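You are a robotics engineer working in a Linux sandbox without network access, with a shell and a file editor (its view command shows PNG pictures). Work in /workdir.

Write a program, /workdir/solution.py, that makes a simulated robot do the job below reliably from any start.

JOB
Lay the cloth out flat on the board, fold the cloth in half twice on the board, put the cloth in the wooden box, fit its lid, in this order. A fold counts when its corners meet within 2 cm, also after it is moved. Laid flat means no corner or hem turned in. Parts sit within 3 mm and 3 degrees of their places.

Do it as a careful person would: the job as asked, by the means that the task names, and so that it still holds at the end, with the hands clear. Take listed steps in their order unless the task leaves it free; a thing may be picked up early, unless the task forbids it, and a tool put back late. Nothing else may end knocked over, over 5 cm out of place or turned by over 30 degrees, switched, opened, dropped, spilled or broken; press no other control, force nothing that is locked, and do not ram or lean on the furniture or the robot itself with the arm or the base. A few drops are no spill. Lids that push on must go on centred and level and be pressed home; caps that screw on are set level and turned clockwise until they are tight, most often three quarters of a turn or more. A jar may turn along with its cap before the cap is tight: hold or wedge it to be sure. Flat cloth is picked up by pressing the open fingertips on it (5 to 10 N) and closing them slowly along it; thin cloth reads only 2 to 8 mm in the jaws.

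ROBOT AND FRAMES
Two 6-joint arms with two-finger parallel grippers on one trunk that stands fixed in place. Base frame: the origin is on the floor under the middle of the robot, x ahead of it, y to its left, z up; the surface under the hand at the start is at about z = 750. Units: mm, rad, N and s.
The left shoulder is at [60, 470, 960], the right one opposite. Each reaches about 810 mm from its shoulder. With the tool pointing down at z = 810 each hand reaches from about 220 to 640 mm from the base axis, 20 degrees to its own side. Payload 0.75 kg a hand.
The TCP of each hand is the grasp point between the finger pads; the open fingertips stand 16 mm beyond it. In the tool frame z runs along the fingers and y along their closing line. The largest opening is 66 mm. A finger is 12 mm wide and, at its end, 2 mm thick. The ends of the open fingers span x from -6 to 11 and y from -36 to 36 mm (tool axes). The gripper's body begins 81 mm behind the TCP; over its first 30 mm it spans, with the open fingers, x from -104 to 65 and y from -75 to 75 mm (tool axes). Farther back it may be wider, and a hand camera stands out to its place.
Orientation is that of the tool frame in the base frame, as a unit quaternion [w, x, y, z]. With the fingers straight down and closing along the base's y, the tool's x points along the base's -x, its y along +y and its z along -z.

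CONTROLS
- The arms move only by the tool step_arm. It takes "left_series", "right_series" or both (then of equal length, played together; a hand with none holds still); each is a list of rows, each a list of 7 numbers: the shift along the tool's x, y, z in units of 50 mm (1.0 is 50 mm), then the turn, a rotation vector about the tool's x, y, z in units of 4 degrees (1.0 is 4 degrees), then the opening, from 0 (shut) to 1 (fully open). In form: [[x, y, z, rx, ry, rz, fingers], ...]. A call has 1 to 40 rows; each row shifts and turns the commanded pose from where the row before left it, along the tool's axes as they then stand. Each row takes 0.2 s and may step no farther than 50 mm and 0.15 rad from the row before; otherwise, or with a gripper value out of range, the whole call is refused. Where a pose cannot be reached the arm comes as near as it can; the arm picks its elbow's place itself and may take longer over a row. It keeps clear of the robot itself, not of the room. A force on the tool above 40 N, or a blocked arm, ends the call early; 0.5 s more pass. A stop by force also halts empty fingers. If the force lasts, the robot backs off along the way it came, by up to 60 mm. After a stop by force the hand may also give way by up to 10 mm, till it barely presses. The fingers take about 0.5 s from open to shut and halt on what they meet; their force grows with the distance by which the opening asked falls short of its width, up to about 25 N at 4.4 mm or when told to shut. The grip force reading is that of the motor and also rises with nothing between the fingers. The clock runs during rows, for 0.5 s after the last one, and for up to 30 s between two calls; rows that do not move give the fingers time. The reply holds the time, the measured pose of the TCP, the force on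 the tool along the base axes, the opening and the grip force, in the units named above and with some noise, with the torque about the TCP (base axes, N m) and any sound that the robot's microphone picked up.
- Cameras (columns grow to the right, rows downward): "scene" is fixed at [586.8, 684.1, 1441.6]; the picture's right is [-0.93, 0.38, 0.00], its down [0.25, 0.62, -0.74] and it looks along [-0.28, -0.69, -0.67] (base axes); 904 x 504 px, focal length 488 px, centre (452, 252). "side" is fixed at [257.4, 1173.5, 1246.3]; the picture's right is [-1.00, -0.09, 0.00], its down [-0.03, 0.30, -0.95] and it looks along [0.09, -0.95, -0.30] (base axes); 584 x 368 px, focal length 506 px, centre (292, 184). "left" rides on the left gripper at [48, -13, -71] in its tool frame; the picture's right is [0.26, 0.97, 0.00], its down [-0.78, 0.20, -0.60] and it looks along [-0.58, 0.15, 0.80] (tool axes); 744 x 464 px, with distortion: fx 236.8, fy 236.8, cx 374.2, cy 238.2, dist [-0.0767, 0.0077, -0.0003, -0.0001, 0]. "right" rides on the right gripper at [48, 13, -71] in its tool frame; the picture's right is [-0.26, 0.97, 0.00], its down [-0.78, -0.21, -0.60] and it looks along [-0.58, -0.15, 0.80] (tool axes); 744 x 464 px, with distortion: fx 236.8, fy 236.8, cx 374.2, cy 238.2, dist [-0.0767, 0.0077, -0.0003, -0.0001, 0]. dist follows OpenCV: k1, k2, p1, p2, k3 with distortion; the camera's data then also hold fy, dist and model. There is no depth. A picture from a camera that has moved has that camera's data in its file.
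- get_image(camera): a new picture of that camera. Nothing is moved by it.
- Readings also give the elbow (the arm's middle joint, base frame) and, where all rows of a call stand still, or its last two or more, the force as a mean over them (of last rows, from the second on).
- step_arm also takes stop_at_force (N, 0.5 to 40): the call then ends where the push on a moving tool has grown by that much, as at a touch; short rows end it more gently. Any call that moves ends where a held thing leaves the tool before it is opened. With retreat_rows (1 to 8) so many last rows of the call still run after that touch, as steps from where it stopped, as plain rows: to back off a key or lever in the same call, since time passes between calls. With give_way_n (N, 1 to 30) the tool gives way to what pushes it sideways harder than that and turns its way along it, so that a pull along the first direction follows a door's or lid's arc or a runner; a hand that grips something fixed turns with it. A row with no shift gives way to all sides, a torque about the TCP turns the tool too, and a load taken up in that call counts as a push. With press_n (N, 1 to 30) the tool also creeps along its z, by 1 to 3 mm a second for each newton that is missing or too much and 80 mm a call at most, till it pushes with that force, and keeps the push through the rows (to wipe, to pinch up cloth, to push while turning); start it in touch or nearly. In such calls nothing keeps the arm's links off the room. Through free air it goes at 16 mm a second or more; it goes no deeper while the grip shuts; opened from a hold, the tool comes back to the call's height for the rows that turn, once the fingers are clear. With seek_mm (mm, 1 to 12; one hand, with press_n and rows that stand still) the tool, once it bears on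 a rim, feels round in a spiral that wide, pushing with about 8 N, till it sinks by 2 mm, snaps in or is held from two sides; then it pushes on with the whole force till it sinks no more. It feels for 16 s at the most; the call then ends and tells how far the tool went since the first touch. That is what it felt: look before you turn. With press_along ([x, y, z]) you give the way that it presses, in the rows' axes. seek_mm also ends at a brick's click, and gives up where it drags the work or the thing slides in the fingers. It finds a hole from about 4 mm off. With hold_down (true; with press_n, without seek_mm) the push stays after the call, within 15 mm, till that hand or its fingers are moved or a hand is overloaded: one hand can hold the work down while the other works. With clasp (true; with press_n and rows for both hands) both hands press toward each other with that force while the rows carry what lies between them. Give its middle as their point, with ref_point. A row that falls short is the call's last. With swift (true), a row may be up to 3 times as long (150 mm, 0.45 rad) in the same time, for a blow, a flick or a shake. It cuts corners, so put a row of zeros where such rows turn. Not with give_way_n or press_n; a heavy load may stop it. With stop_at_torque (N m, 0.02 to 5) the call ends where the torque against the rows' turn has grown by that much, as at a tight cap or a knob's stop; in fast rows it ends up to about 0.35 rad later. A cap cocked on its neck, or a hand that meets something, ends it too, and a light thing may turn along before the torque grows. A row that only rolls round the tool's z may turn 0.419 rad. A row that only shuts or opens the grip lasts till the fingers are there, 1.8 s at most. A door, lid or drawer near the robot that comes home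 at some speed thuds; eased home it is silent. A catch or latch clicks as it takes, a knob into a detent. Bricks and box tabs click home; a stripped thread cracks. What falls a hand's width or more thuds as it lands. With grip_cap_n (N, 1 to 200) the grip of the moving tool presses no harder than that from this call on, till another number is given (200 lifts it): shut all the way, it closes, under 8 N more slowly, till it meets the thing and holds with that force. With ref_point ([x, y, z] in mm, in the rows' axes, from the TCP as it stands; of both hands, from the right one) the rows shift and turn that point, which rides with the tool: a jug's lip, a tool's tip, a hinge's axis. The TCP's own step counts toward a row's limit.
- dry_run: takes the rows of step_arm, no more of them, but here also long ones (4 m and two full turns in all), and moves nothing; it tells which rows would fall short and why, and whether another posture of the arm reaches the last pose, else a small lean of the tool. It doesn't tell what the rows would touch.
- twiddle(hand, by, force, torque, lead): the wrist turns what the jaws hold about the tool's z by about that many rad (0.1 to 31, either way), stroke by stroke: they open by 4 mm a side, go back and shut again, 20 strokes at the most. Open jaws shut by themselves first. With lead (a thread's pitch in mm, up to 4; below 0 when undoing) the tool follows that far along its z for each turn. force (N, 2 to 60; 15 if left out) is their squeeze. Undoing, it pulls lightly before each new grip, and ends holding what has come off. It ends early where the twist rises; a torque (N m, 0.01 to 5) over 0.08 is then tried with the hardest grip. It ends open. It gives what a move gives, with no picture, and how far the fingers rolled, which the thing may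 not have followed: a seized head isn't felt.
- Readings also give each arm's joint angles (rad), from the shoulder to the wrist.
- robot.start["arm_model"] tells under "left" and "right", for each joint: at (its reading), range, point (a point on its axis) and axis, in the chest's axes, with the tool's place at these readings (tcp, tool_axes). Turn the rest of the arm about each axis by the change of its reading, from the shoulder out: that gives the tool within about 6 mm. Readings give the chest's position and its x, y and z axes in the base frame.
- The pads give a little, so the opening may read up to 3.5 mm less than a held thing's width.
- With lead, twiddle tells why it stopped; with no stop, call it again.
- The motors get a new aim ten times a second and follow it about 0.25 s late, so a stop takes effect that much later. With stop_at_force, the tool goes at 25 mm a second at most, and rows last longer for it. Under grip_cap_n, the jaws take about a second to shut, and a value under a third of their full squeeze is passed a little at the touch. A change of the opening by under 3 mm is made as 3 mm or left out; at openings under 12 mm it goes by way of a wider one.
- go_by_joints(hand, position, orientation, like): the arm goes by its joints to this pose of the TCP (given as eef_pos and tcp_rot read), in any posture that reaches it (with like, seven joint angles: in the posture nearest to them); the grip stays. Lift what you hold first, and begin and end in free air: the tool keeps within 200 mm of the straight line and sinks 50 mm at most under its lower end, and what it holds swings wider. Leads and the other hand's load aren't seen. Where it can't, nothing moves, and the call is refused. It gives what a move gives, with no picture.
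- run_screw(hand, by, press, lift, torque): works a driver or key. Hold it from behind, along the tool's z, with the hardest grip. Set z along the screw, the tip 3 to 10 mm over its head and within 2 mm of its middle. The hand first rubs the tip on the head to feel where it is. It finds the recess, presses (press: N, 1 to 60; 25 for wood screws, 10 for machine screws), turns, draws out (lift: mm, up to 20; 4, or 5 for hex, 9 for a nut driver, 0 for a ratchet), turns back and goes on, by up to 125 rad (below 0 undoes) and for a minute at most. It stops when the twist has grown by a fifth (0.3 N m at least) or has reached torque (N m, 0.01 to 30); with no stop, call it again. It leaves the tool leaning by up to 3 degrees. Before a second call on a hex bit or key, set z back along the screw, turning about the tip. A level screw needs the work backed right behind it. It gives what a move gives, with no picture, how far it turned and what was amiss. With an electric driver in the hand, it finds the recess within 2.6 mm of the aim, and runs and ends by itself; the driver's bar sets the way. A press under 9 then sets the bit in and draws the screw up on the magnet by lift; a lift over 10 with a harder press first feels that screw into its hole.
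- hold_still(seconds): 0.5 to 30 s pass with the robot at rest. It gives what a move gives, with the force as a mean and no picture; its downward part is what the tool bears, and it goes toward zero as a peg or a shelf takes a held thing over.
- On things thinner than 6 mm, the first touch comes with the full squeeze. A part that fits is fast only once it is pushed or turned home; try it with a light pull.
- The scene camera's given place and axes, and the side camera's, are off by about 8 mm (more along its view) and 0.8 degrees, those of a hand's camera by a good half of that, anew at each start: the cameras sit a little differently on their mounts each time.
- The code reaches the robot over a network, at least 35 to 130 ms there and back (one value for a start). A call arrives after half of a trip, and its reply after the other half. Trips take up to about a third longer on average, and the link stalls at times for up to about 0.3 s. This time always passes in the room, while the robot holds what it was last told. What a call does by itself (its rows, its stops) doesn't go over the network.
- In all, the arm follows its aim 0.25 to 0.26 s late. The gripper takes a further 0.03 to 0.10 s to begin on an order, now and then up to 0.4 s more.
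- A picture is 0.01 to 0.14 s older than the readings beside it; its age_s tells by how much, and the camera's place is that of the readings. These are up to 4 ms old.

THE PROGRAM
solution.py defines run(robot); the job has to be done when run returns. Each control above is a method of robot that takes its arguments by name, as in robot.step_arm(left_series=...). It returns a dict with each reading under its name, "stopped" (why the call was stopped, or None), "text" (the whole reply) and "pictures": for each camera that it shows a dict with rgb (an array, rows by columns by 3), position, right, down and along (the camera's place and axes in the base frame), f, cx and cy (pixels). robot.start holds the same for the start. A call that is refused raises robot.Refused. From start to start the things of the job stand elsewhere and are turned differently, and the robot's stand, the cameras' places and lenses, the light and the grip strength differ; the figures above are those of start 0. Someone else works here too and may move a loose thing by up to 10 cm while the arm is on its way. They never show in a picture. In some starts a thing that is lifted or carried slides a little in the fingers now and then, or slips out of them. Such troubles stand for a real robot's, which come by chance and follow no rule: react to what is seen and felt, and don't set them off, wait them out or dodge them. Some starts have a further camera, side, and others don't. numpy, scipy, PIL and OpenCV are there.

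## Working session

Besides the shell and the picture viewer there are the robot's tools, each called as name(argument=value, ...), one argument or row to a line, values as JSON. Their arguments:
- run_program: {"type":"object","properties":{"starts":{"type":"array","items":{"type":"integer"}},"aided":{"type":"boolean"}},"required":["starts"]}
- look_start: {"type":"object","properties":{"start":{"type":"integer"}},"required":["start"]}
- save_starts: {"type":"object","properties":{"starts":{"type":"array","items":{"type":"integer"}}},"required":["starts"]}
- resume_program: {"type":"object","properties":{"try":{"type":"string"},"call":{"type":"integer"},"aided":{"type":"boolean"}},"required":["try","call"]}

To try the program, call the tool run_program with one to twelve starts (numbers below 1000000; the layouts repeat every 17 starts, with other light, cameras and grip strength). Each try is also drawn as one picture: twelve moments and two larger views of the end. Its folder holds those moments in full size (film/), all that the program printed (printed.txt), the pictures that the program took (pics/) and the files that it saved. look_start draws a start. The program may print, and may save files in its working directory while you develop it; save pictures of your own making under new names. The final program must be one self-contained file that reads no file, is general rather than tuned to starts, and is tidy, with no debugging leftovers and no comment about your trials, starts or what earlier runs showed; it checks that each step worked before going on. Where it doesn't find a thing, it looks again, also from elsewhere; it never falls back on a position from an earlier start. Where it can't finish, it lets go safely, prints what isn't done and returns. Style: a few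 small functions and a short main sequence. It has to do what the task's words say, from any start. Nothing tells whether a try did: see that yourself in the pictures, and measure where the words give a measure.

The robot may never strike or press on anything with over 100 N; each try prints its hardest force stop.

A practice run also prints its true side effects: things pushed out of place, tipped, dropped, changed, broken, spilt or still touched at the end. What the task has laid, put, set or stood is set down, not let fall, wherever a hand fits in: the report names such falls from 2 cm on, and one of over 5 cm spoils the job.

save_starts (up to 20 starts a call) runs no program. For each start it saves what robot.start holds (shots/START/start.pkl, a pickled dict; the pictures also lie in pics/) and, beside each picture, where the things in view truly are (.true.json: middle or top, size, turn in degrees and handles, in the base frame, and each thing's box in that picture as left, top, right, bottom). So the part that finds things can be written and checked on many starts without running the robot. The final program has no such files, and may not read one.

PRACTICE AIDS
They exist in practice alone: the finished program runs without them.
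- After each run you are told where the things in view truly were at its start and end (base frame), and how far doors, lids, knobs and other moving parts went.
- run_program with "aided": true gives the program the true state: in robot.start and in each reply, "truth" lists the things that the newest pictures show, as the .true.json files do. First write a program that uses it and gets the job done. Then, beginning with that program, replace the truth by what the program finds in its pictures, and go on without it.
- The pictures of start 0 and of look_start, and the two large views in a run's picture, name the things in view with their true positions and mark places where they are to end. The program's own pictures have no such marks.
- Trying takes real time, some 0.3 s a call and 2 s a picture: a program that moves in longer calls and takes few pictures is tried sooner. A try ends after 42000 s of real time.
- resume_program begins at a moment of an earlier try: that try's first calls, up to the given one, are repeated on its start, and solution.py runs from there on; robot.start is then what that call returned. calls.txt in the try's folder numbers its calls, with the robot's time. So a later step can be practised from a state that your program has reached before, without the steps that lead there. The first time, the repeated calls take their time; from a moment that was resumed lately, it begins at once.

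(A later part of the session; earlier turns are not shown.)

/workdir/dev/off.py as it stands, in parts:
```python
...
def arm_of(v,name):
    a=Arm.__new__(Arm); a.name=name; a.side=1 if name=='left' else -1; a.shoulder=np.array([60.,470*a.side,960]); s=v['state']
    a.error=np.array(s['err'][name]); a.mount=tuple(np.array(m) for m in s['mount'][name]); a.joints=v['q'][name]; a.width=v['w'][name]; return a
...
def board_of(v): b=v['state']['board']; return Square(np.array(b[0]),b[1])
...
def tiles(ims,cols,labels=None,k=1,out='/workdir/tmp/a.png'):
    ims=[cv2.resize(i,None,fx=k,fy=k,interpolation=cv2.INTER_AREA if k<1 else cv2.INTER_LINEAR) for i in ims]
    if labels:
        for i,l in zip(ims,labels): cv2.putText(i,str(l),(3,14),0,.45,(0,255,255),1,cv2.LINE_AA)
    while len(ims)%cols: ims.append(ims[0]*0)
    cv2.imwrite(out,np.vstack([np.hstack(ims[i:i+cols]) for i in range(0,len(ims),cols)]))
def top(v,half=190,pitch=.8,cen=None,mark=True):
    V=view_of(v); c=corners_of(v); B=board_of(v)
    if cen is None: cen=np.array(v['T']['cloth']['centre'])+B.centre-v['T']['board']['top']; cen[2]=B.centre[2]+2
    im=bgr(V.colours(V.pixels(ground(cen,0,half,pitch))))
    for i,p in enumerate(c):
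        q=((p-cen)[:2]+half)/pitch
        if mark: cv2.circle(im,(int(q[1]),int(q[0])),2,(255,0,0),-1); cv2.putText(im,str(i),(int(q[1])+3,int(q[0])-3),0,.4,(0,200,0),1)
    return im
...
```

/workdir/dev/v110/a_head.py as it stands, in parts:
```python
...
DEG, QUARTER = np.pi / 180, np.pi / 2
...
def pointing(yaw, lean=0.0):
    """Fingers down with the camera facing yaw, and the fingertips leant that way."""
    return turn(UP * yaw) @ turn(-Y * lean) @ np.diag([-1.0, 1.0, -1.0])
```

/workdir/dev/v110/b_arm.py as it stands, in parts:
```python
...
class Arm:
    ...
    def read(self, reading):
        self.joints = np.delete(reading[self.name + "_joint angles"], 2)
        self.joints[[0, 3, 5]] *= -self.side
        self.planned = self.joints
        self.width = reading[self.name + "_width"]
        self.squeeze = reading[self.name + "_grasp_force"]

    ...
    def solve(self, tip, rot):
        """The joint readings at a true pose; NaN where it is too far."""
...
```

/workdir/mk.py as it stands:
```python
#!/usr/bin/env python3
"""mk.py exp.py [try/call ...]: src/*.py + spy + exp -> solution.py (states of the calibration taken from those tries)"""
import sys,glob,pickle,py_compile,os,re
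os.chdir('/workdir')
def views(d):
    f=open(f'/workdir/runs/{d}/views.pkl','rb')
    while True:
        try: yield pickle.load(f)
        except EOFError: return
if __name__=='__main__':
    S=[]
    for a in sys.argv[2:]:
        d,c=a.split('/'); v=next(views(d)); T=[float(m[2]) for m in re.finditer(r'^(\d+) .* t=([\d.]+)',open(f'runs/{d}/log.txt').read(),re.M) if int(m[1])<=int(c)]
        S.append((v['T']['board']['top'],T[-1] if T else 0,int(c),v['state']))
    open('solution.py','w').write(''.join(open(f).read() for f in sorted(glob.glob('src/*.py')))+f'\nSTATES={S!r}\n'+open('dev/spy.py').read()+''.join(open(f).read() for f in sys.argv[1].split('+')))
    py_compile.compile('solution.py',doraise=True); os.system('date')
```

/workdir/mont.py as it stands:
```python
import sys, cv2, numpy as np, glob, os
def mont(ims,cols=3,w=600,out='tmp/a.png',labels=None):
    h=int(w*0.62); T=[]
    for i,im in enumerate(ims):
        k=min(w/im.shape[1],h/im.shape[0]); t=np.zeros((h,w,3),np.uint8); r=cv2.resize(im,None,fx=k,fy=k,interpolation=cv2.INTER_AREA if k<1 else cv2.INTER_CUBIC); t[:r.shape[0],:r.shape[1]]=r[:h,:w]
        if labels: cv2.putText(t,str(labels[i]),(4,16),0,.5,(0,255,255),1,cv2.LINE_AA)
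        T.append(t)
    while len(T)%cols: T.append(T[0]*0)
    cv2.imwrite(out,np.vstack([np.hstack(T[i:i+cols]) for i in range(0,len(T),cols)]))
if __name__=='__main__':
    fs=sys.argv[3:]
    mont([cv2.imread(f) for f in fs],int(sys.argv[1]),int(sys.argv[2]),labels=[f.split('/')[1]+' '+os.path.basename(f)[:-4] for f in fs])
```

run_program(
  starts=[17,18,19,20,23,24,25,27,29,31,32,33],
  aided=true,
)

```text
start 17: the program ran to its end; ended at 873 s after 417 calls; force stops 0; side effects: none; picture: runs/113_start17/film.png
truly, at the start (base frame, mm): cloth middle [456.0, 279.0, 752.0], its own corners [[426.0, 346.0, 733.0], [372.0, 281.0, 739.0], [552.0, 269.0, 733.0], [464.0, 349.0, 734.0]], 23% lying open; board top [398.0, -69.0, 738.0], turned -91.0 degrees; cloth box top [301.0, -417.0, 738.0], turned -91.0 degrees; wooden lid middle [562.0, -417.0, 754.0], turned -73.0 degrees; wooden box middle [301.0, -417.0, 754.0], turned -91.0 degrees
truly, at the end (base frame, mm): cloth middle [408.0, -4.0, 741.0], its own corners [[242.0, -145.0, 743.0], [550.0, -165.0, 739.0], [582.0, 128.0, 739.0], [273.0, 168.0, 737.0]], 92% lying open; board top [398.0, -69.0, 738.0], turned -91.0 degrees; cloth box top [301.0, -417.0, 738.0], turned -91.0 degrees; wooden lid middle [562.0, -417.0, 754.0], turned -73.0 degrees

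start 18: the program ran to its end; ended at 1144 s after 569 calls; force stops 0; side effects: none; picture: runs/113_start18/film.png
truly, at the start (base frame, mm): cloth middle [465.0, 190.0, 752.0], its own corners [[426.0, 253.0, 735.0], [370.0, 185.0, 745.0], [577.0, 173.0, 735.0], [466.0, 266.0, 736.0]], 26% lying open; board top [434.0, -149.0, 740.0], turned -91.0 degrees; cloth box top [337.0, -497.0, 740.0], turned -91.0 degrees; wooden lid middle [604.0, -496.0, 756.0], turned 99.0 degrees; wooden box middle [337.0, -497.0, 757.0], turned -91.0 degrees
truly, at the end (base frame, mm): cloth middle [352.0, -481.0, 746.0], its own corners [[429.0, -398.0, 742.0], [428.0, -420.0, 741.0], [422.0, -412.0, 748.0], [428.0, -404.0, 754.0]], 26% lying open; board top [434.0, -149.0, 740.0], turned -91.0 degrees; cloth box top [339.0, -496.0, 740.0], turned -91.0 degrees; wooden lid middle [340.0, -495.0, 794.0], turned 89.0 degrees; wooden box middle [339.0, -496.0, 757.0], turned -91.0 degrees

start 19: the program ran to its end; ended at 1139 s after 548 calls; force stops 0; side effects: none; picture: runs/113_start19/film.png
truly, at the start (base frame, mm): cloth middle [427.0, 351.0, 757.0], its own corners [[405.0, 417.0, 736.0], [342.0, 364.0, 743.0], [535.0, 308.0, 736.0], [442.0, 409.0, 736.0]], 22% lying open; board top [421.0, -32.0, 741.0], turned -91.0 degrees; cloth box top [324.0, -381.0, 741.0], turned -91.0 degrees; wooden lid middle [600.0, -383.0, 757.0], turned -117.0 degrees; wooden box middle [324.0, -381.0, 758.0], turned -91.0 degrees
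truly, at the end (base frame, mm): cloth middle [339.0, -364.0, 746.0], its own corners [[400.0, -284.0, 756.0], [408.0, -283.0, 747.0], [410.0, -283.0, 745.0], [414.0, -289.0, 744.0]], 26% lying open; board top [421.0, -32.0, 741.0], turned -91.0 degrees; cloth box top [320.0, -373.0, 741.0], turned -92.0 degrees; wooden lid middle [312.0, -522.0, 789.0], turned -92.0 degrees; wooden box middle [320.0, -373.0, 758.0], turned -92.0 degrees

start 20: the program ran to its end; ended at 752 s after 358 calls; force stops 0; side effects: none; picture: runs/113_start20/film.png
truly, at the start (base frame, mm): cloth middle [487.0, 199.0, 766.0], its own corners [[453.0, 255.0, 745.0], [396.0, 208.0, 754.0], [607.0, 171.0, 745.0], [484.0, 267.0, 747.0]], 25% lying open; board top [454.0, -141.0, 750.0], turned -91.0 degrees; cloth box top [360.0, -490.0, 750.0], turned -91.0 degrees; wooden lid middle [607.0, -522.0, 766.0], turned 91.0 degrees; wooden box middle [360.0, -490.0, 767.0], turned -91.0 degrees
truly, at the end (base frame, mm): cloth middle [404.0, -93.0, 753.0], its own corners [[556.0, 65.0, 751.0], [253.0, 13.0, 751.0], [245.0, -232.0, 751.0], [553.0, -242.0, 751.0]], 91% lying open; board top [454.0, -141.0, 750.0], turned -91.0 degrees; cloth box top [360.0, -490.0, 750.0], turned -91.0 degrees; wooden lid middle [607.0, -522.0, 766.0], turned 91.0 degrees; wooden box middle [360.0, -490.0, 767.0], turned -91.0 degrees

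start 23: the program ran to its end; ended at 1050 s after 532 calls; force stops 0; side effects: paste cloth is still touched; picture: runs/113_start23/film.png
truly, at the start (base frame, mm): cloth middle [356.0, 301.0, 762.0], its own corners [[332.0, 369.0, 741.0], [271.0, 315.0, 752.0], [458.0, 265.0, 742.0], [373.0, 369.0, 745.0]], 23% lying open; board top [438.0, -94.0, 747.0], turned -84.0 degrees; cloth box top [384.0, -451.0, 747.0], turned -84.0 degrees; wooden lid middle [663.0, -408.0, 763.0], turned -90.0 degrees; wooden box middle [384.0, -451.0, 763.0], turned -84.0 degrees
truly, at the end (base frame, mm): cloth middle [342.0, 50.0, 752.0], its own corners [[402.0, 137.0, 751.0], [406.0, 133.0, 742.0], [408.0, 132.0, 741.0], [413.0, 111.0, 751.0]], 27% lying open; board top [438.0, -94.0, 747.0], turned -84.0 degrees; cloth box top [384.0, -451.0, 747.0], turned -84.0 degrees; wooden lid middle [663.0, -408.0, 763.0], turned -90.0 degrees; myrrh jar middle [774.0, 197.0, 779.0], turned -104.0 degrees; clove jar middle [765.0, 291.0, 796.0], turned -89.0 degrees; juniper jar middle [799.0, 98.0, 788.0], turned -96.0 degrees; sandal jar middle [774.0, 379.0, 788.0], turned -83.0 degrees

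start 24: the program ran to its end; ended at 817 s after 423 calls; force stops 1, the hardest at 43 N; side effects: none; picture: runs/113_start24/film.png
truly, at the start (base frame, mm): cloth middle [371.0, 246.0, 757.0], its own corners [[356.0, 308.0, 739.0], [291.0, 278.0, 746.0], [467.0, 190.0, 740.0], [412.0, 317.0, 741.0]], 25% lying open; board top [419.0, -116.0, 744.0], turned -90.0 degrees; cloth box top [327.0, -466.0, 744.0], turned -90.0 degrees; wooden lid middle [582.0, -520.0, 760.0], turned 93.0 degrees; wooden box middle [327.0, -466.0, 761.0], turned -90.0 degrees; cassia jar middle [802.0, -361.0, 793.0], turned -109.0 degrees
truly, at the end (base frame, mm): cloth middle [417.0, -83.0, 747.0], its own corners [[269.0, 79.0, 745.0], [270.0, -215.0, 745.0], [567.0, -243.0, 745.0], [574.0, 64.0, 748.0]], 94% lying open; board top [419.0, -116.0, 744.0], turned -90.0 degrees; cloth box top [327.0, -466.0, 744.0], turned -90.0 degrees; wooden lid middle [582.0, -520.0, 760.0], turned 93.0 degrees; wooden box middle [327.0, -466.0, 761.0], turned -90.0 degrees

start 25: the program ran to its end; ended at 674 s after 327 calls; force stops 0; side effects: paste cloth is still touched; picture: runs/113_start25/film.png
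truly, at the start (base frame, mm): cloth middle [284.0, 316.0, 748.0], its own corners [[249.0, 375.0, 731.0], [190.0, 321.0, 741.0], [388.0, 296.0, 731.0], [300.0, 394.0, 731.0]], 23% lying open; board top [380.0, -14.0, 736.0], turned -86.0 degrees; cloth box top [314.0, -369.0, 736.0], turned -86.0 degrees; wooden lid middle [559.0, -381.0, 752.0], turned 7.0 degrees; wooden box middle [314.0, -369.0, 753.0], turned -86.0 degrees; juniper jar middle [748.0, 165.0, 777.0], turned -98.0 degrees; myrrh jar middle [727.0, 265.0, 768.0], turned -106.0 degrees; benzoin jar middle [761.0, 80.0, 785.0], turned -69.0 degrees; clove jar middle [721.0, 359.0, 785.0], turned -91.0 degrees; laurel jar middle [754.0, -19.0, 768.0], turned -86.0 degrees
truly, at the end (base frame, mm): cloth middle [418.0, 165.0, 742.0], its own corners [[482.0, 235.0, 731.0], [475.0, 250.0, 751.0], [484.0, 247.0, 742.0], [486.0, 226.0, 731.0]], 27% lying open; board top [380.0, -14.0, 736.0], turned -86.0 degrees; cloth box top [314.0, -369.0, 736.0], turned -86.0 degrees; wooden lid middle [559.0, -381.0, 752.0], turned 7.0 degrees; juniper jar middle [748.0, 165.0, 777.0], turned -98.0 degrees; myrrh jar middle [727.0, 265.0, 768.0], turned -106.0 degrees; benzoin jar middle [761.0, 80.0, 785.0], turned -69.0 degrees; laurel jar middle [754.0, -19.0, 768.0], turned -86.0 degrees; clove jar middle [721.0, 359.0, 785.0], turned -91.0 degrees; sandal jar middle [733.0, 446.0, 777.0], turned -86.0 degrees; sage jar middle [754.0, -145.0, 777.0], turned -84.0 degrees

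start 27: the program ran to its end; ended at 901 s after 456 calls; force stops 0; side effects: none; picture: runs/113_start27/film.png
truly, at the start (base frame, mm): cloth middle [356.0, 313.0, 764.0], its own corners [[331.0, 371.0, 747.0], [261.0, 323.0, 751.0], [468.0, 276.0, 743.0], [366.0, 385.0, 748.0]], 25% lying open; board top [402.0, -34.0, 748.0], turned -83.0 degrees; cloth box top [355.0, -392.0, 748.0], turned -83.0 degrees; wooden lid middle [625.0, -348.0, 764.0], turned -75.0 degrees; wooden box middle [355.0, -392.0, 765.0], turned -83.0 degrees; sage jar middle [783.0, -144.0, 789.0], turned -81.0 degrees; cassia jar middle [813.0, -228.0, 797.0], turned -102.0 degrees
truly, at the end (base frame, mm): cloth middle [379.0, -395.0, 756.0], its own corners [[434.0, -304.0, 749.0], [447.0, -329.0, 765.0], [445.0, -319.0, 749.0], [435.0, -309.0, 752.0]], 25% lying open; board top [402.0, -34.0, 748.0], turned -83.0 degrees; cloth box top [355.0, -393.0, 748.0], turned -83.0 degrees; wooden lid middle [354.0, -394.0, 802.0], turned -83.0 degrees; wooden box middle [355.0, -393.0, 765.0], turned -83.0 degrees

start 29: the program ran to its end; ended at 985 s after 463 calls; force stops 1, the hardest at 40 N; side effects: none; picture: runs/113_start29/film.png
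truly, at the start (base frame, mm): cloth middle [323.0, 285.0, 753.0], its own corners [[262.0, 338.0, 733.0], [244.0, 256.0, 745.0], [429.0, 312.0, 733.0], [314.0, 359.0, 733.0]], 22% lying open; board top [395.0, -81.0, 738.0], turned -85.0 degrees; cloth box top [337.0, -438.0, 738.0], turned -85.0 degrees; wooden lid middle [592.0, -428.0, 754.0], turned 179.0 degrees; wooden box middle [337.0, -438.0, 754.0], turned -85.0 degrees
truly, at the end (base frame, mm): cloth middle [375.0, -436.0, 746.0], its own corners [[431.0, -351.0, 740.0], [435.0, -357.0, 745.0], [448.0, -376.0, 739.0], [450.0, -372.0, 742.0]], 24% lying open; board top [395.0, -81.0, 738.0], turned -85.0 degrees; cloth box top [353.0, -426.0, 738.0], turned -89.0 degrees; wooden lid middle [587.0, -431.0, 754.0], turned 180.0 degrees; orris jar middle [808.0, -387.0, 770.0], turned -97.0 degrees; vetiver jar middle [817.0, -483.0, 779.0], turned -106.0 degrees; wooden box middle [353.0, -426.0, 754.0], turned -89.0 degrees; cassia jar middle [799.0, -289.0, 787.0], turned -104.0 degrees; sage jar middle [772.0, -203.0, 779.0], turned -82.0 degrees; laurel jar middle [768.0, -78.0, 770.0], turned -85.0 degrees

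start 31: the program ran to its end; ended at 664 s after 324 calls; force stops 0; side effects: none; picture: runs/113_start31/film.png
truly, at the start (base frame, mm): cloth middle [447.0, 299.0, 756.0], its own corners [[394.0, 377.0, 739.0], [351.0, 290.0, 745.0], [552.0, 300.0, 739.0], [452.0, 386.0, 740.0]], 26% lying open; board top [450.0, -93.0, 744.0], turned -93.0 degrees; cloth box top [342.0, -438.0, 744.0], turned -93.0 degrees; wooden lid middle [626.0, -522.0, 760.0], turned -92.0 degrees; wooden box middle [342.0, -438.0, 761.0], turned -93.0 degrees
truly, at the end (base frame, mm): cloth middle [356.0, -432.0, 751.0], its own corners [[424.0, -355.0, 745.0], [423.0, -356.0, 755.0], [426.0, -356.0, 751.0], [424.0, -356.0, 750.0]], 25% lying open; board top [450.0, -93.0, 744.0], turned -93.0 degrees; cloth box top [339.0, -440.0, 744.0], turned -93.0 degrees; wooden lid middle [338.0, -441.0, 798.0], turned -93.0 degrees; wooden box middle [339.0, -440.0, 761.0], turned -93.0 degrees

start 32: the program ran to its end; ended at 1040 s after 521 calls; force stops 3, the hardest at 50 N; side effects: none; picture: runs/113_start32/film.png
truly, at the start (base frame, mm): cloth middle [402.0, 185.0, 754.0], its own corners [[368.0, 258.0, 737.0], [312.0, 191.0, 746.0], [514.0, 163.0, 737.0], [408.0, 263.0, 738.0]], 25% lying open; board top [374.0, -134.0, 742.0], turned -94.0 degrees; cloth box top [259.0, -473.0, 742.0], turned -95.0 degrees; wooden lid middle [501.0, -541.0, 758.0], turned -176.0 degrees; wooden box middle [259.0, -473.0, 759.0], turned -95.0 degrees
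truly, at the end (base frame, mm): cloth middle [273.0, -472.0, 747.0], its own corners [[354.0, -401.0, 743.0], [354.0, -407.0, 745.0], [353.0, -404.0, 746.0], [348.0, -402.0, 748.0]], 26% lying open; board top [374.0, -134.0, 742.0], turned -94.0 degrees; cloth box top [261.0, -473.0, 742.0], turned -96.0 degrees; wooden lid middle [509.0, -543.0, 758.0], turned -162.0 degrees; vetiver jar middle [726.0, -597.0, 783.0], turned -115.0 degrees; orris jar middle [733.0, -502.0, 774.0], turned -106.0 degrees; wooden box middle [261.0, -473.0, 759.0], turned -96.0 degrees; cassia jar middle [740.0, -403.0, 791.0], turned -113.0 degrees; sage jar middle [727.0, -315.0, 783.0], turned -92.0 degrees; laurel jar middle [743.0, -190.0, 774.0], turned -94.0 degrees

start 33: the program ran to its end; ended at 696 s after 190 calls; force stops 0; side effects: none; picture: runs/113_start33/film.png
truly, at the start (base frame, mm): cloth middle [297.0, 347.0, 760.0], its own corners [[271.0, 459.0, 744.0], [210.0, 374.0, 751.0], [396.0, 288.0, 744.0], [329.0, 429.0, 744.0]], 28% lying open; board top [384.0, -2.0, 749.0], turned -84.0 degrees; cloth box top [331.0, -359.0, 749.0], turned -84.0 degrees; wooden lid middle [613.0, -424.0, 765.0], turned -168.0 degrees; wooden box middle [331.0, -359.0, 765.0], turned -84.0 degrees
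truly, at the end (base frame, mm): cloth middle [466.0, 100.0, 756.0], its own corners [[561.0, 170.0, 750.0], [565.0, -66.0, 750.0], [580.0, 202.0, 756.0], [278.0, 191.0, 760.0]], 49% lying open; board top [384.0, -2.0, 749.0], turned -84.0 degrees; cloth box top [331.0, -359.0, 749.0], turned -84.0 degrees; wooden lid middle [613.0, -424.0, 765.0], turned -168.0 degrees; clove jar middle [709.0, 385.0, 798.0], turned -89.0 degrees; myrrh jar middle [719.0, 291.0, 781.0], turned -104.0 degrees
```

```bash
cd /workdir && ./py 113
```

```text
17: 20 SH 14 SH 26 SH 30 ST 55 ST 47 HE 44 ST 67 ST 63 ST 76 cr 70 PU 77 cl 72 PU 84 PU 83 PU 84 PU 86 SL 86 TU 81 SL 85 cr 77 PU 89 cl 77 PU 90 PU 92 PU 92 !SystemError t=872
18: 23 SH 42 ST 62 ST 65 HE 85 TU 73 SL 74 SL 78 cr 73 PU 87 cl 69 PU 87 SL 94 cl 78 PU 93 PU 96 SL 97 SL 97 PU 98 SL 97 G1.8 L-28 L8 L3 L5 L3 G1.8 held 27 -6 [[27 -8 -1 held 23 -47 [[16 -2 -36 lo [3 -1] lo [2 2] 
   #390 chk [1 -11 -9 -1] 0.47 OFF [8 20] TU 47 
   #412 chk [6 -0 -10 -4] 0.49 OFF [5 25] L7 L-1 G12.2 L-24 L-2 G2.4 held 30 -29 [[26 2 -24] [23 1 -32 lo [8 4] 
   #489 chk [11 1 5 2] 0.26 OFF [11 12 13 16 24 28] L2 G4.2 G3.5 | in box 0.26 98 [160 158 160 160] OFF [11 11 13 15 20 21] | lid at [-0.4 -1.2 -1.1] 39.1 | lid at [-1.6 -4.1 -0.3] 40 t=1140
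19: 19 SH 46 ST 49 ST 61 HE 43 ST 82 TU 86 SL 87 cr 79 PU 95 cl 80 PU 99 SL 99 SL 100 cr 86 PU 98 TU 90 PU 96 PU 99 SL 99 SL 98 G1.7 L2 G2 held 24 -6 [[19 -1 -8 held 31 -44 [[24 4 -44 lo [-3 3] lo [11 -0] 
   #358 chk [1 -5 -5 -11] 0.48 OFF [3 9] TU 49 
   #380 chk [-7 1 0 -5] 0.5 OFF [4 11] L8 L1 G2.6 held 29 -26 [[18 0 -27] [20 -4 -27 lo [1 2] 
   #438 chk [-4 1 -3 0] 0.25 OFF [1 7 8 10 11 14] L8 G4.3 G3.8 | in box 0.25 99 [160 159 156 157] OFF [2 7 9 12 14 19] | lid at [0.3 0.3 9.2] 44.3 | lid at [-3.9 14.8 9] 44.1 !the_lid_did_not_go_home | lid at [1.2 9.5 6.5] 43.3 | lid at [3.2 3 -6.1] 30.7 t=1135
20: 21 SH 27 !nc 25 SH 39 ST 35 HE 51 ST 49 ST 56 ST 64 HE 81 TU 70 SL 63 SL 61 SL 60 cr !stopped_in_row_40_(right_hand):_the_arm_ 60 PU 64 ST 85 PU 88 PU 88 SL 89 TU 77 SL 82 cl 83 PU 94 !SystemError t=751
23: 21 SH 20 SH 28 SH 39 HE 29 ST 34 ST 61 HE !a_hand_fell_short 82 TU 86 SL 88 cr 79 PU 89 cl 74 PU 84 PU 88 PU 89 PU 91 PU 93 PU 95 PU 97 SL 98 SL 99 G1.9 L29 L4 L4 L5 L2 G1.9 held 26 -1 [[24 0 -6 held 21 -50 [[10 1 -59 lo [-3 1] lo [3 -6] 
   #389 chk [3 2 -3 -1] 0.5 OFF [10 14] TU 49 
   #412 chk [7 4 1 -8] 0.5 OFF [13 20] L7 L2 G2.7 held 42 -14 [[32 -8 -18] [26 -16 -4 lo [1 4] 
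   #470 chk [9 2 -0 2] 0.26 OFF [5 7 9 23 27 27] L4 G3.4 L-28 L3 G3.4 L-22 L-4 G3.4 !the_left_hand_missed_its_corner  t=1049
24: 24 SH 39 ST 52 ST 74 HE 83 TU 76 SL 75 cr 76 PU 87 cl 80 PU 93 PU 93 SL 98 TU 93 SL 87 cr 82 PU 92 PU 92 PU 95 SL 97 TU 84 TU !stopped_in_row_7_(right_hand):_the_force 85 TU 87 SL 81 SL 80 cr 77 PU 92 PU 95 HE !SystemError t=817
25: 21 SH 21 SH 53 ST 65 HE 87 TU 84 SL 90 cr 86 PU 98 SL 97 cl 88 PU 100 SL 99 G2 L17 L6 L0 G2 held 38 -4 [[28 -8 0 held 35 -47 [[21 7 -45 lo [-12 3] lo [1 -11] 
   #254 chk [1 -2 -3 -3] 0.49 OFF [7 9] TU 48 
   #276 chk [-11 9 -1 3] 0.5 OFF [8 11] L19 L-13 L12 L-11 L10 G2.4 held 56 -34 [[35 23 -32] [31 27 -35 lo [-6 2] !the_right_hand_does_not_reach_[458._122.  t=673
27: 22 SH 24 SH 37 ST 41 ST 74 ST 83 cr 77 PU 90 SL 91 cl 82 PU 97 SL 97 PU 97 SL 98 G2.1 L17 L0 G1.8 held 23 -2 [[22 -2 -6 held 21 -12 [[11 3 -39 lo [1 8] lo [-6 -5] 
   #280 chk [12 1 1 -2] 0.51 OFF [24 26] TU 49 
   #303 chk [-5 15 -5 5] 0.5 OFF [21 27] L7 L2 G2.8 held 23 -12 [[4 -3 -29] [19 0 -15 lo [17 1] 
   #360 chk [-0 -1 2 2] 0.25 OFF [8 9 17 21 24 30] L-2 G4.2 G3.8 | in box 0.25 106 [159 161 158 163] OFF [5 14 18 19 27 32] !the_lid_has_moved | lid at [0.2 -0.7 -0.7] 38.4 | lid at [0.3 1.5 -0.7] 38.4 t=898
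29: 16 SH 19 SH 40 ST 60 HE 98 PU 99 SL 100 G2.1 L6 L4 L2 G0.6 L8 L5 L0 G0 L21 L-7 L8 L-4 G2.1 held 32 -20 [[27 0 -24 held 23 -24 [[15 -2 -30 lo [2 7] lo [-3 -5] 
   #240 chk [-0 -3 -1 -1] 0.5 OFF [4 9] TU 48 
   #262 chk [-8 4 -7 -3] 0.49 OFF [3 5] L13 L0 G3 held 31 -2 [[11 -3 -10] [10 -1 -19 lo [6 3] 
   #319 chk [1 -11 -2 0] 0.23 OFF [4 9 19 19 27 27] L-2 G4.6 G3.8 | in box 0.23 111 [154 154 154 152] OFF [9 9 19 23 27 30] | lid at [-1.1 0.3 -0.3] 43.5 | lid at [-1.7 10.2 -0] 43.8 !the_lid_did_not_go_home | lid at [-0.1 0.5 -0.8] 43.4 | lid at [7 5 -1.1] 43.1 !the_lid_did_not_go_home | lid at [-0.1 0.9 -1.2] 43 | lid at [7.7 4.7 -1.5] 42.6 !the_lid_did_not_go_home !<run_path>.Trouble:_the_lid_is_not_on t=984
31: 24 SH 34 ST 49 ST 85 SL 91 TU 90 TU 97 SL 99 SL 98 G1.9 L-4 G1.9 held 27 -6 [[22 -2 -8 held 33 -20 [[28 -10 -29 lo [-9 5] lo [-2 3] 
   #169 chk [2 0 3 -0] 0.51 OFF [7 11] TU 50 
   #191 chk [-1 5 -1 1] 0.5 OFF [5 11] L2 G2.7 held 27 -24 [[17 0 -28] [17 -5 -27 lo [-4 6] 
   #246 chk [4 -0 -5 -0] 0.25 OFF [3 3 5 5 7 7] L4 G4.3 G3.5 | in box 0.24 95 [160 146 160 156] OFF [2 3 5 5 7 10] | lid at [1 -1.9 -0.2] 37.6 | lid at [1.4 0.3 -0.2] 37.6 t=660
32: 23 SH 22 ST 43 ST 75 HE 84 TU 82 SL 78 SL 81 cr 82 PU 97 PU 99 SL 98 SL 97 PU 99 SL 100 SL 99 G11.6 G1.7 L-48 L-12 L1 G1.7 held 28 -3 [[25 -2 -2 held 28 -31 [[11 1 -31 lo [-0 2] lo [-18 -8] 
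   #301 chk [6 -4 1 -4] 0.5 OFF [5 5] TU 50 
   #323 chk [0 5 -1 -2] 0.5 OFF [4 4] L-5 G2.9 held 25 -22 [[16 -3 -23] [20 -1 -21 lo [3 5] 
   #378 chk [2 4 -5 2] 0.25 OFF [4 4 4 5 5 8] L-4 G4.4 G4 | in box 0.25 95 [159 160 159 158] OFF [3 4 5 6 7 8] | lid at [12.6 0.1 14.3] 53.3 | lid at [15.5 1 11.1] 50.1 !the_lid_did_not_go_home | lid at [13.8 0.4 15.7] 54.3 | lid at [17.3 1.8 11.3] 49.8 !the_lid_did_not_go_home | lid at [12.4 0.8 14.2] 53.6 | lid at [17.4 2.6 11.2] 50.6 !the_lid_did_not_go_home !<run_path>.Trouble:_the_lid_is_not_on t=1039
33: 20 SH 33 ST 55 ST 62 ST 65 ST 50 ST 46 !lost 46 !lost 46 !lost 46 !lost 46 !lost 46 !lost !SystemError t=695
```

```bash
cd /workdir
python - <<'E'
exec(open('/workdir/dev/off.py').read())
ims=[];L=[]
for s in (18,19,27,29,31,32):
    V=[v for v in mk.views(f'113_start{s}') if v['where']=='look_down/look']; v=V[1]
    B=board_of(v); c=np.array(v['T']['wooden box']['centre'])+B.centre-v['T']['board']['top']; c[2]=B.centre[2]+10
    ims.append(top(v,140,.8,c)[::-1,::-1].copy()); L.append(s)
tiles(ims,3,L,1)
E
for s in 19 29 32; do grep -E ' fit |lid at|home' runs/113_start$s/printed.txt | sed -E 's/ t=.* real=[0-9]*//; s/ \[\[.*//; s/  */ /g' | cut -c1-90 | tr '\n' ';'; echo; done; n=$(grep -m1 'lid at' runs/113_start32/printed.txt | cut -d' ' -f1 | tr -d '#'); ./lg 113_start32 $((n-3)) $((n+2)) | cut -c1-330
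```

```text
#429 fit [-0.2 -0.7 -1. -0.2] 253 [ 321.3 -384.5 777.3] -1.2;#435 fit [ 0. 0.3 -0.7 0. ] 239 [ 597. -387.4 746.8] -26.9;#475 fit [-0.1 -0.1 2. -0. ] 116 [ 318.9 -386.5 781.2] -1.4;#495 fit [ 0.9 0. -1.4 -0.2] 91 [ 318.5 -456. 776.3] -1.2;#501 fit [ 0. 0.3 -0.6 0. ] 238 [ 597.4 -387.6 747.1] -26.9;#503 fit [-0. 0. -0.6 0. ] 48 [ 596.3 -387.3 745.9] -26.8;#508 fit [ 0.3 0.6 0.6 -0.1] 9 [ 596.9 -386. 834.3] -27.4;#511 lid at [0.3 0.3 9.2] 44.3;#514 lid at [-3.9 14.8 9. ] 44.1;the lid did not go home;#526 fit [-0.3 -3.3 -0.3 0.3] 83 [ 312.4 -538. 778.6] -1.5;#532 fit [ 0.1 0.3 -0.7 -0.6] 242 [ 594.3 -389.7 746.9] -27.1;#534 fit [-0. 0. -0.3 0. ] 51 [ 593.9 -389.6 746.3] -27.0;#539 fit [ 0.5 0.9 0.9 -0. ] 8 [ 593.9 -387.6 833.8] -27.3;#542 lid at [1.2 9.5 6.5] 43.3;#545 lid at [ 3.2 3. -6.1] 30.7;
#310 fit [ 0. 0.4 0.6 -0.2] 237 [ 335.1 -439.5 773.2] 4.9;#316 fit [-0.1 0.3 -1.9 0.4] 230 [ 590.1 -430.7 737.1] -0.9;#357 fit [-0.1 -0.1 -1.2 -0.1] 49 [ 332.3 -442.2 770.8] 4.3;#377 fit [-0. 0.5 0.8 0.4] 233 [ 335.1 -439.9 773.5] 4.9;#383 fit [-0.1 0.2 -2. 0.4] 241 [ 589.5 -431.4 736.9] -1.0;#385 fit [-0.1 0. -0.1 -0. ] 58 [ 586.5 -430.8 736.7] -1.0;#390 fit [-0. 0.2 -0.2 0.1] 11 [ 588.1 -432.4 823.2] -0.3;#393 lid at [-1.1 0.3 -0.3] 43.5;#396 lid at [-1.7 10.2 -0. ] 43.8;the lid did not go home;#408 fit [-0.1 0.5 0.9 0.1] 224 [ 333.2 -434.3 773.7] 3.6;#414 fit [-0.3 0.4 -2.2 1. ] 235 [ 586. -432.8 736.6] -0.9;#416 fit [-0.1 0. -0.1 -0. ] 58 [ 583.8 -432.4 736.4] -1.1;#421 fit [-0. 0.1 -0.1 0. ] 11 [ 585.6 -433.2 823.4] -0.7;#424 lid at [-0.1 0.5 -0.8] 43.4;#427 lid at [ 7. 5. -1.1] 43.1;the lid did not go home;#439 fit [ 0.3 0.5 0.8 -0.5] 194 [ 342. -431.4 773.5] 3.3;#445 fit [-0.1 0.3 -2.3 0.4] 241 [ 584.1 -433.4 736.3] -1.1;#447 fit [-0.1 -0. 0.2 -0. ] 57 [ 582.3 -433.5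 736.7] -1.2;#452 fit [-0. -0. 0. 0.2] 11 [ 583.1 -434.1 822.6] -0.1;#455 lid at [-0.1 0.9 -1.2] 43.0;#458 lid at [ 7.7 4.7 -1.5] 42.6;the lid did not go home;
#369 fit [-0.2 -0.4 -1.5 -0.1] 138 [ 261.5 -486.5 773.1] -6.4;#375 fit [-0.2 0.1 -3.2 -0.5] 183 [ 500.3 -553.7 738.7] 3.5;#416 fit [-0.2 -0.1 1.5 0.1] 88 [ 256.9 -488.2 776. ] -6.1;#436 fit [-0.2 -0.4 -1.9 -0.1] 137 [ 262.1 -485.9 772.3] -6.4;#442 fit [-0.2 0.1 -3.1 -0.5] 229 [ 501.2 -553.6 738.8] 3.7;#444 fit [-0.1 0.1 0.2 -0. ] 55 [ 498.5 -550.6 739.1] 3.6;#449 fit [-0.8 0.6 0.7 0.1] 12 [ 497.1 -552.4 827. ] 4.1;#452 lid at [12.6 0.1 14.3] 53.3;#455 lid at [15.5 1. 11.1] 50.1;the lid did not go home;#467 fit [-0.2 -0.4 -1.8 -0.1] 152 [ 261.7 -485.3 772.4] -6.4;#473 fit [-0.2 0.1 -2.9 -0.1] 216 [ 505.3 -555.9 739.2] 8.6;#475 fit [-0.1 0.2 -0.1 -0. ] 55 [ 502.7 -551.9 739. ] 8.4;#480 fit [-0.8 0.6 0.8 0.1] 12 [ 501.5 -552.5 827.5] 9.2;#483 lid at [13.8 0.4 15.7] 54.3;#486 lid at [17.3 1.8 11.3] 49.8;the lid did not go home;#498 fit [-0.2 -0.4 -1.4 -0.1] 146 [ 262.5 -485. 773.2] -6.3;#504 fit [-0.2 0.1 -3.4 -0.2] 203 [ 505.2 -554. 738.3] 13.9;#506 fit [-0.1 0.1 0.5 -0.1] 54 [ 503.6 -551.6 739.2] 13.7;#511 fit [-0.4 0.9 1.2 0.1] 14 [ 502.5 -550.4 827.9] 14.6;#514 lid at [12.4 0.8 14.2] 53.6;#517 lid at [17.4 2.6 11.2] 50.6;the lid did not go home;
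449 pic right put_lid_on/look
## fit [-0.8 0.6 0.7 0.1] 12 [497.1 -552.4 827. ] 4.1
450 put_lid_on/carry t=888.3 
 r [278.1 -488.7 843.3] e=[13.2 1.6 6.8] F=[18.4, 2.1, -0.3] w=27.0 g=21.2 lean=8 tilt=1.9 face=-50
451 put_lid_on/carry t=889.9 
 r [277.9 -490.4 800.6] e=[13. -0. 5.1] F=[12.8, -0.2, 6.8] w=27.0 g=20.9 lean=8 tilt=1.6 face=-51
452 put_lid_on/press t=892.8 
 r [277.4 -490.3 795.9] e=[12.6 0.1 0.3] F=[12.7, -0.2, 6.3] w=27.0 g=21.6 lean=8 tilt=1.5 face=-51
## lid at [12.6 0.1 14.3] 53.3
453 put_lid_on/press t=895.0 stopped in row 5 (right hand): the force on the tool passed its limit at 48 N (the readings are from after the stop); the commanded pose is now the measured one
 r [277.9 -490. 792.3] e=[0.5 0.3 -3.6] F=[-1.4, 0.0, 8.3] w=27.0 g=20.7 lean=7 tilt=1.2 face=-51
 TEXT the right tool went since the first touch: [0.4, 0.2, -3.8]
454 put_lid_on/press t=898.2 
 r [283.5 -487.8 793.2] e=[5.6 2.3 0.9] F=[-0.1, 3.4, 13.8] w=65.2 g=0.0 lean=8 tilt=2.3 face=-51
```

View /workdir/tmp/a.png

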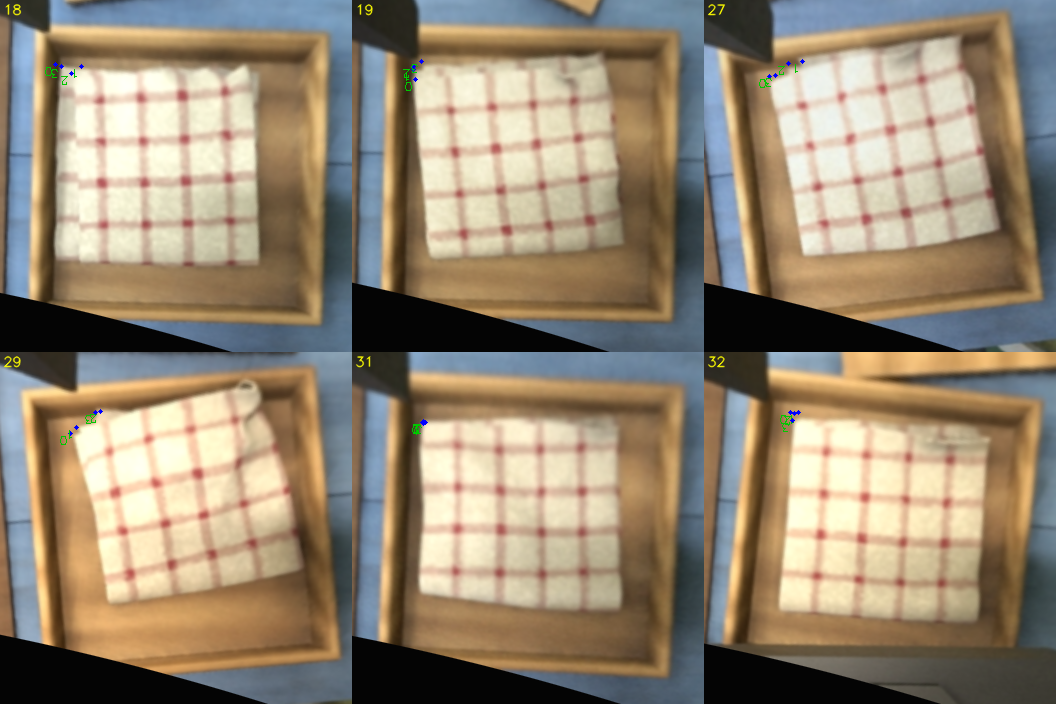

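```bash
cd /workdir && sed -n '/^def find_square/,/^def slab_outline/p' src/c_view.py; grep -E '^ *45[01]' runs/113_start32/calls.txt | cut -c1-300; ls runs/113_start32/film; python - <<'E'
import pickle
s=pickle.load(open('/workdir/shots/32/start.pkl','rb')); m=s['arm_model']['right']; print([j['range'] for j in (m['joints'] if 'joints' in m else m.values()) if isinstance(j,dict)])
E
grep -hE -A1 '^[0-9]+  (look_down|stow|put_lid_on/carry|find_box)' runs/113_start32/log.txt | grep -E '^     r' | awk '{$1=$1};1' | sed -E 's/ w=.* lean/ lean/' | sed -n 2,17p
```

```text
def find_square(view, around, half, size, allowed=lambda points: True):
    """The square of this size that is most brown within and most blue around, and its score."""
    best, inner = (-np.inf, None), int(size / 5) | 1
    for yaw in np.arange(0, 90, 3) * DEG:
        points = ground(around, yaw, half, 5)
        colours = view.colours(view.pixels(points))
        brown = (warmth(colours) > .3) & (colours[..., 0] > 1.12 * colours[..., 1]) & allowed(points)
        blue = (warmth(colours) < -.17).astype(float)
        rim = [ndimage.uniform_filter(blue, n) * n * n for n in (inner + 6, inner)]
        score = ndimage.uniform_filter(brown - blue, inner) + .5 * (rim[0] - rim[1]) / (12 * inner + 36)
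        if score.max() > best[0]:
            best = score.max(), Square(points.reshape(-1, 3)[score.argmax()], yaw)
    return best


def fingertip_pixels(views, expected):
    """The inner end of each open finger: the peak of what stays colourless in all these pictures."""
    colour = np.mean([np.ptp(view.image, axis=2) for view in views], 0)
    parts = ndimage.label(colour < .45 * np.median(colour[:150]))[0]
    across = (expected[1] - expected[0]) / length(expected[1] - expected[0])
    found = []
    for (column, row), inward in zip(expected.astype(int) - 45, (across, -across)):
        window = parts[row:row + 90, column:column + 90]
        finger = np.argwhere(window == np.bincount(window.ravel(), minlength=2)[1:].argmax() + 1)[:, ::-1]
        if not len(finger):
            return None
        found.append(finger[(finger @ (across[::-1] * [1, -1] + .7 * inward)).argmax()] + (column, row))
    return np.array(found)


450 888.3 s step_arm
451 889.9 s step_arm
00_0s.png
01_38s.png
02_99s.png
03_147s.png
04_250s.png
05_352s.png
06_556s.png
07_694s.png
08_807s.png
09_835s.png
10_965s.png
11_1040s.png
[]
r [ 267.1 -476.2 1006.1] e=[-0.5 -0.9 0. ] F=[0.6, -0.5, 0.1] lean=-0 tilt=-0.1 face=-0
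r [ 267.1 -475.4 1006.1] e=[-0.5 -0. 0. ] F=[-1.0, -0.1, -2.0] lean=-0 tilt=0.0 face=-60
r [ 507.5 -557.5 974.1] e=[ 1.2 -1.6 -0.9] F=[-9.6, 2.2, -3.0] lean=0 tilt=-0.2 face=60
r [ 506.5 -557.3 974.1] e=[ 0.2 -1.4 -0.9] F=[5.7, -0.4, 0.9] lean=-0 tilt=0.0 face=-0
r [ 506.1 -556.4 973.5] e=[-0.2 -0.5 -1.5] F=[4.0, -1.0, -0.8] lean=-0 tilt=0.0 face=-60
r [ 201.5 -536.7 978.2] e=[ 0.7 -1.7 -0.8] F=[-3.5, 3.7, -2.9] lean=-38 tilt=-0.2 face=-54
r [ 303.2 -456.8 765. ] e=[ 3. -1.2 0.9] F=[5.5, -1.0, -4.6] lean=-15 tilt=-39.1 face=-77
r [ 301.9 -456.2 764.4] e=[ 1.7 -0.6 0.3] F=[-4.3, -0.2, 2.4] lean=-15 tilt=-39.5 face=-77
r [ 291.1 -459.7 773.2] e=[ 3.2 -1.3 0.5] F=[6.1, -0.1, -4.0] lean=-15 tilt=-39.2 face=-77
r [ 337.3 -473.8 852.8] e=[ 1.5 -1.3 0.1] F=[-0.5, -0.6, -4.2] lean=-9 tilt=-24.2 face=-82
r [ 260.9 -487.6 1001.4] e=[-0.6 -1.1 -1.7] F=[5.1, -0.5, 1.5] lean=-0 tilt=0.2 face=60
r [ 260.8 -487.5 1001.8] e=[-0.6 -1.1 -1.3] F=[-0.2, 0.7, -0.8] lean=-0 tilt=-0.1 face=0
r [ 260.8 -487.5 1001.8] e=[-0.6 -1.1 -1.3] F=[-0.2, 0.0, 0.7] lean=0 tilt=-0.2 face=-60
r [ 267.3 -476.8 1004.6] e=[-0.3 -1.5 -1.5] F=[5.4, -1.5, 2.6] lean=0 tilt=-0.1 face=60
r [ 266.9 -476.4 1004.6] e=[-0.7 -1.1 -1.5] F=[0.7, 0.1, -0.1] lean=-0 tilt=0.0 face=-0
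r [ 266.9 -476.4 1004.6] e=[-0.7 -1.1 -1.5] F=[0.4, 0.4, -2.1] lean=-0 tilt=-0.0 face=-60
```

```bash
cd /workdir && python - <<'E'
exec(open('/workdir/dev/off.py').read())
s=pickle.load(open('/workdir/shots/32/start.pkl','rb')); m=s['arm_model']['right']
import re; print(re.findall(r"'range': \[[^\]]*\]",str(m)))
v=[v for v in mk.views('113_start32') if v['n']==449][0]; a=arm_of(v,'right')
for tip,face,lean in (((278,-489,843),-50,8),((278,-490,800),-51,8),((265,-490,836),-50,8),((265,-490,795),-50,8),((265,-490,795),-50,-8),((261,-487,1001),0,0)):
    R=pointing(face*DEG,lean*DEG); t=np.array(tip,float); print(tip,np.round(a.solve(t,R),2).tolist(),(t+R@[-104,25,-100]).round(),(t+R@[-104,-25,-100]).round())
E
grep -B2 -A1 'TEXT' runs/113_start32/log.txt | grep TEXT | cut -c1-200 | sort | uniq -c | head; python mont.py 2 700 runs/113_start32/film/09_835s.png runs/113_start32/film/10_965s.png
```

```text
["'range': [[-3.05433, 3.05433]"]
(278, -489, 843) [0.02, -0.24, 2.59, -0.13, 0.68, 1.1] [ 354. -541.  957.] [ 316. -573.  957.]
(278, -490, 800) [0.02, -0.07, 2.64, -0.2, 0.47, 1.2] [ 353. -543.  914.] [ 315. -575.  914.]
(265, -490, 836) [0.02, -0.26, 2.65, -0.13, 0.65, 1.1] [ 341. -542.  950.] [ 303. -574.  950.]
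(265, -490, 795) [0.02, -0.08, 2.69, -0.21, 0.43, 1.2] [ 341. -542.  909.] [ 303. -574.  909.]
(265, -490, 795) [-0.19, 0.03, 2.55, 0.19, 0.65, 0.64] [ 359. -563.  880.] [ 321. -596.  880.]
(261, -487, 1001) [-0.09, -0.53, 2.21, 0.05, 1.43, -0.01] [ 365. -462. 1101.] [ 365. -512. 1101.]
      1      TEXT left hand out of reach, approached as far as the arm can: row 2 (row 2: joint 2 at its end (1 is at the shoulder); short by 1.0 mm and 0.0 rad)
      2      TEXT left hand out of reach, approached as far as the arm can: row 3 (row 3: joint 2 at its end (1 is at the shoulder); short by 1.0 mm and 0.0 rad)
      1      TEXT left hand out of reach, approached as far as the arm can: row 4 (row 4: joint 2 at its end (1 is at the shoulder); short by 1.0 mm and 0.0 rad)
      1      TEXT the right tool went since the first touch: [0.4, 0.2, -3.8]
      1      TEXT the right tool went since the first touch: [0.6, -0.5, -5.0]
      1      TEXT the right tool went since the first touch: [0.6, 0.2, -4.0]
```

View /workdir/tmp/a.png

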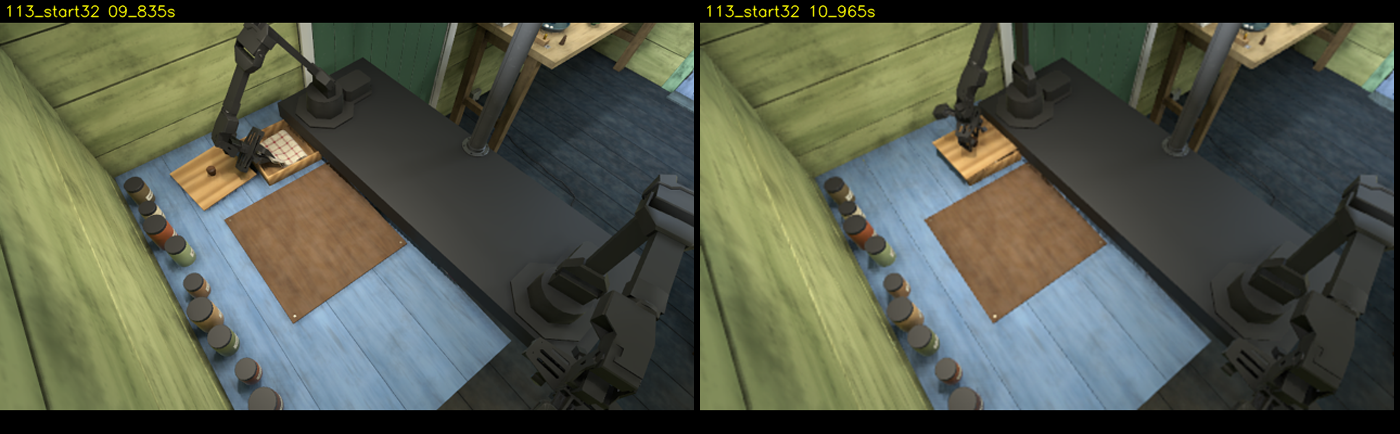

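```bash
cd /workdir
python tmp/e5.py 113 all first_fold left | sed 's/\.0//g' | tr '\n' ';'; cp tmp/a.png tmp/b.png; echo;  python tmp/e5.py 113 all second_fold right | sed 's/\.0//g' | tr '\n' ';'; python -c "
import cv2,numpy as np
a,b=cv2.imread('tmp/b.png'),cv2.imread('tmp/a.png')
f=lambda a:np.hstack([a[:len(a)//2],a[len(a)//2:,:a.shape[1]//3]])
cv2.imwrite('tmp/a.png',cv2.resize(np.vstack([f(a),f(b)]),None,fx=.8,fy=.8))"
```

```text
18 left held 24 -46 [ 4. 13.] [[16, -3, -37]];19 left held 31 -44 [3. 1.] [[24, 4, -45]];23 left held 26 -48 [-0. 10.] [[11, 1, -59]];25 left held 35 -47 [4. 2.] [[22, 8, -45]];27 left held 21 -12 [-5. -8.] [[12, 3, -40]];29 left held 23 -24 [-9.  4.] [[15, -3, -30]];31 left held 33 -20 [-2. -5.] [[29, -10, -29]];32 left held 28 -31 [-10.   7.] [[12, 2, -32]];
18 right held 30 -29 [ 3. -3.] [[27, 3, -25], [24, 1, -32]];19 right held 29 -26 [-5. -4.] [[18, 1, -27], [20, -4, -27]];23 right held 42 -14 [-1. -2.] [[33, -9, -18], [26, -17, -4]];25 right held 56 -34 [-5. -3.] [[35, 23, -32], [31, 27, -35]];27 right held 23 -12 [1. 4.] [[5, -4, -30], [20, 0, -15]];29 right held 36 6 [ 1. -8.] [[12, -3, -11], [10, -2, -20]];31 right held 27 -24 [-2. -1.] [[17, -0, -29], [17, -6, -28]];32 right held 25 -22 [-1. -1.] [[16, -3, -24], [20, -1, -22]];
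```

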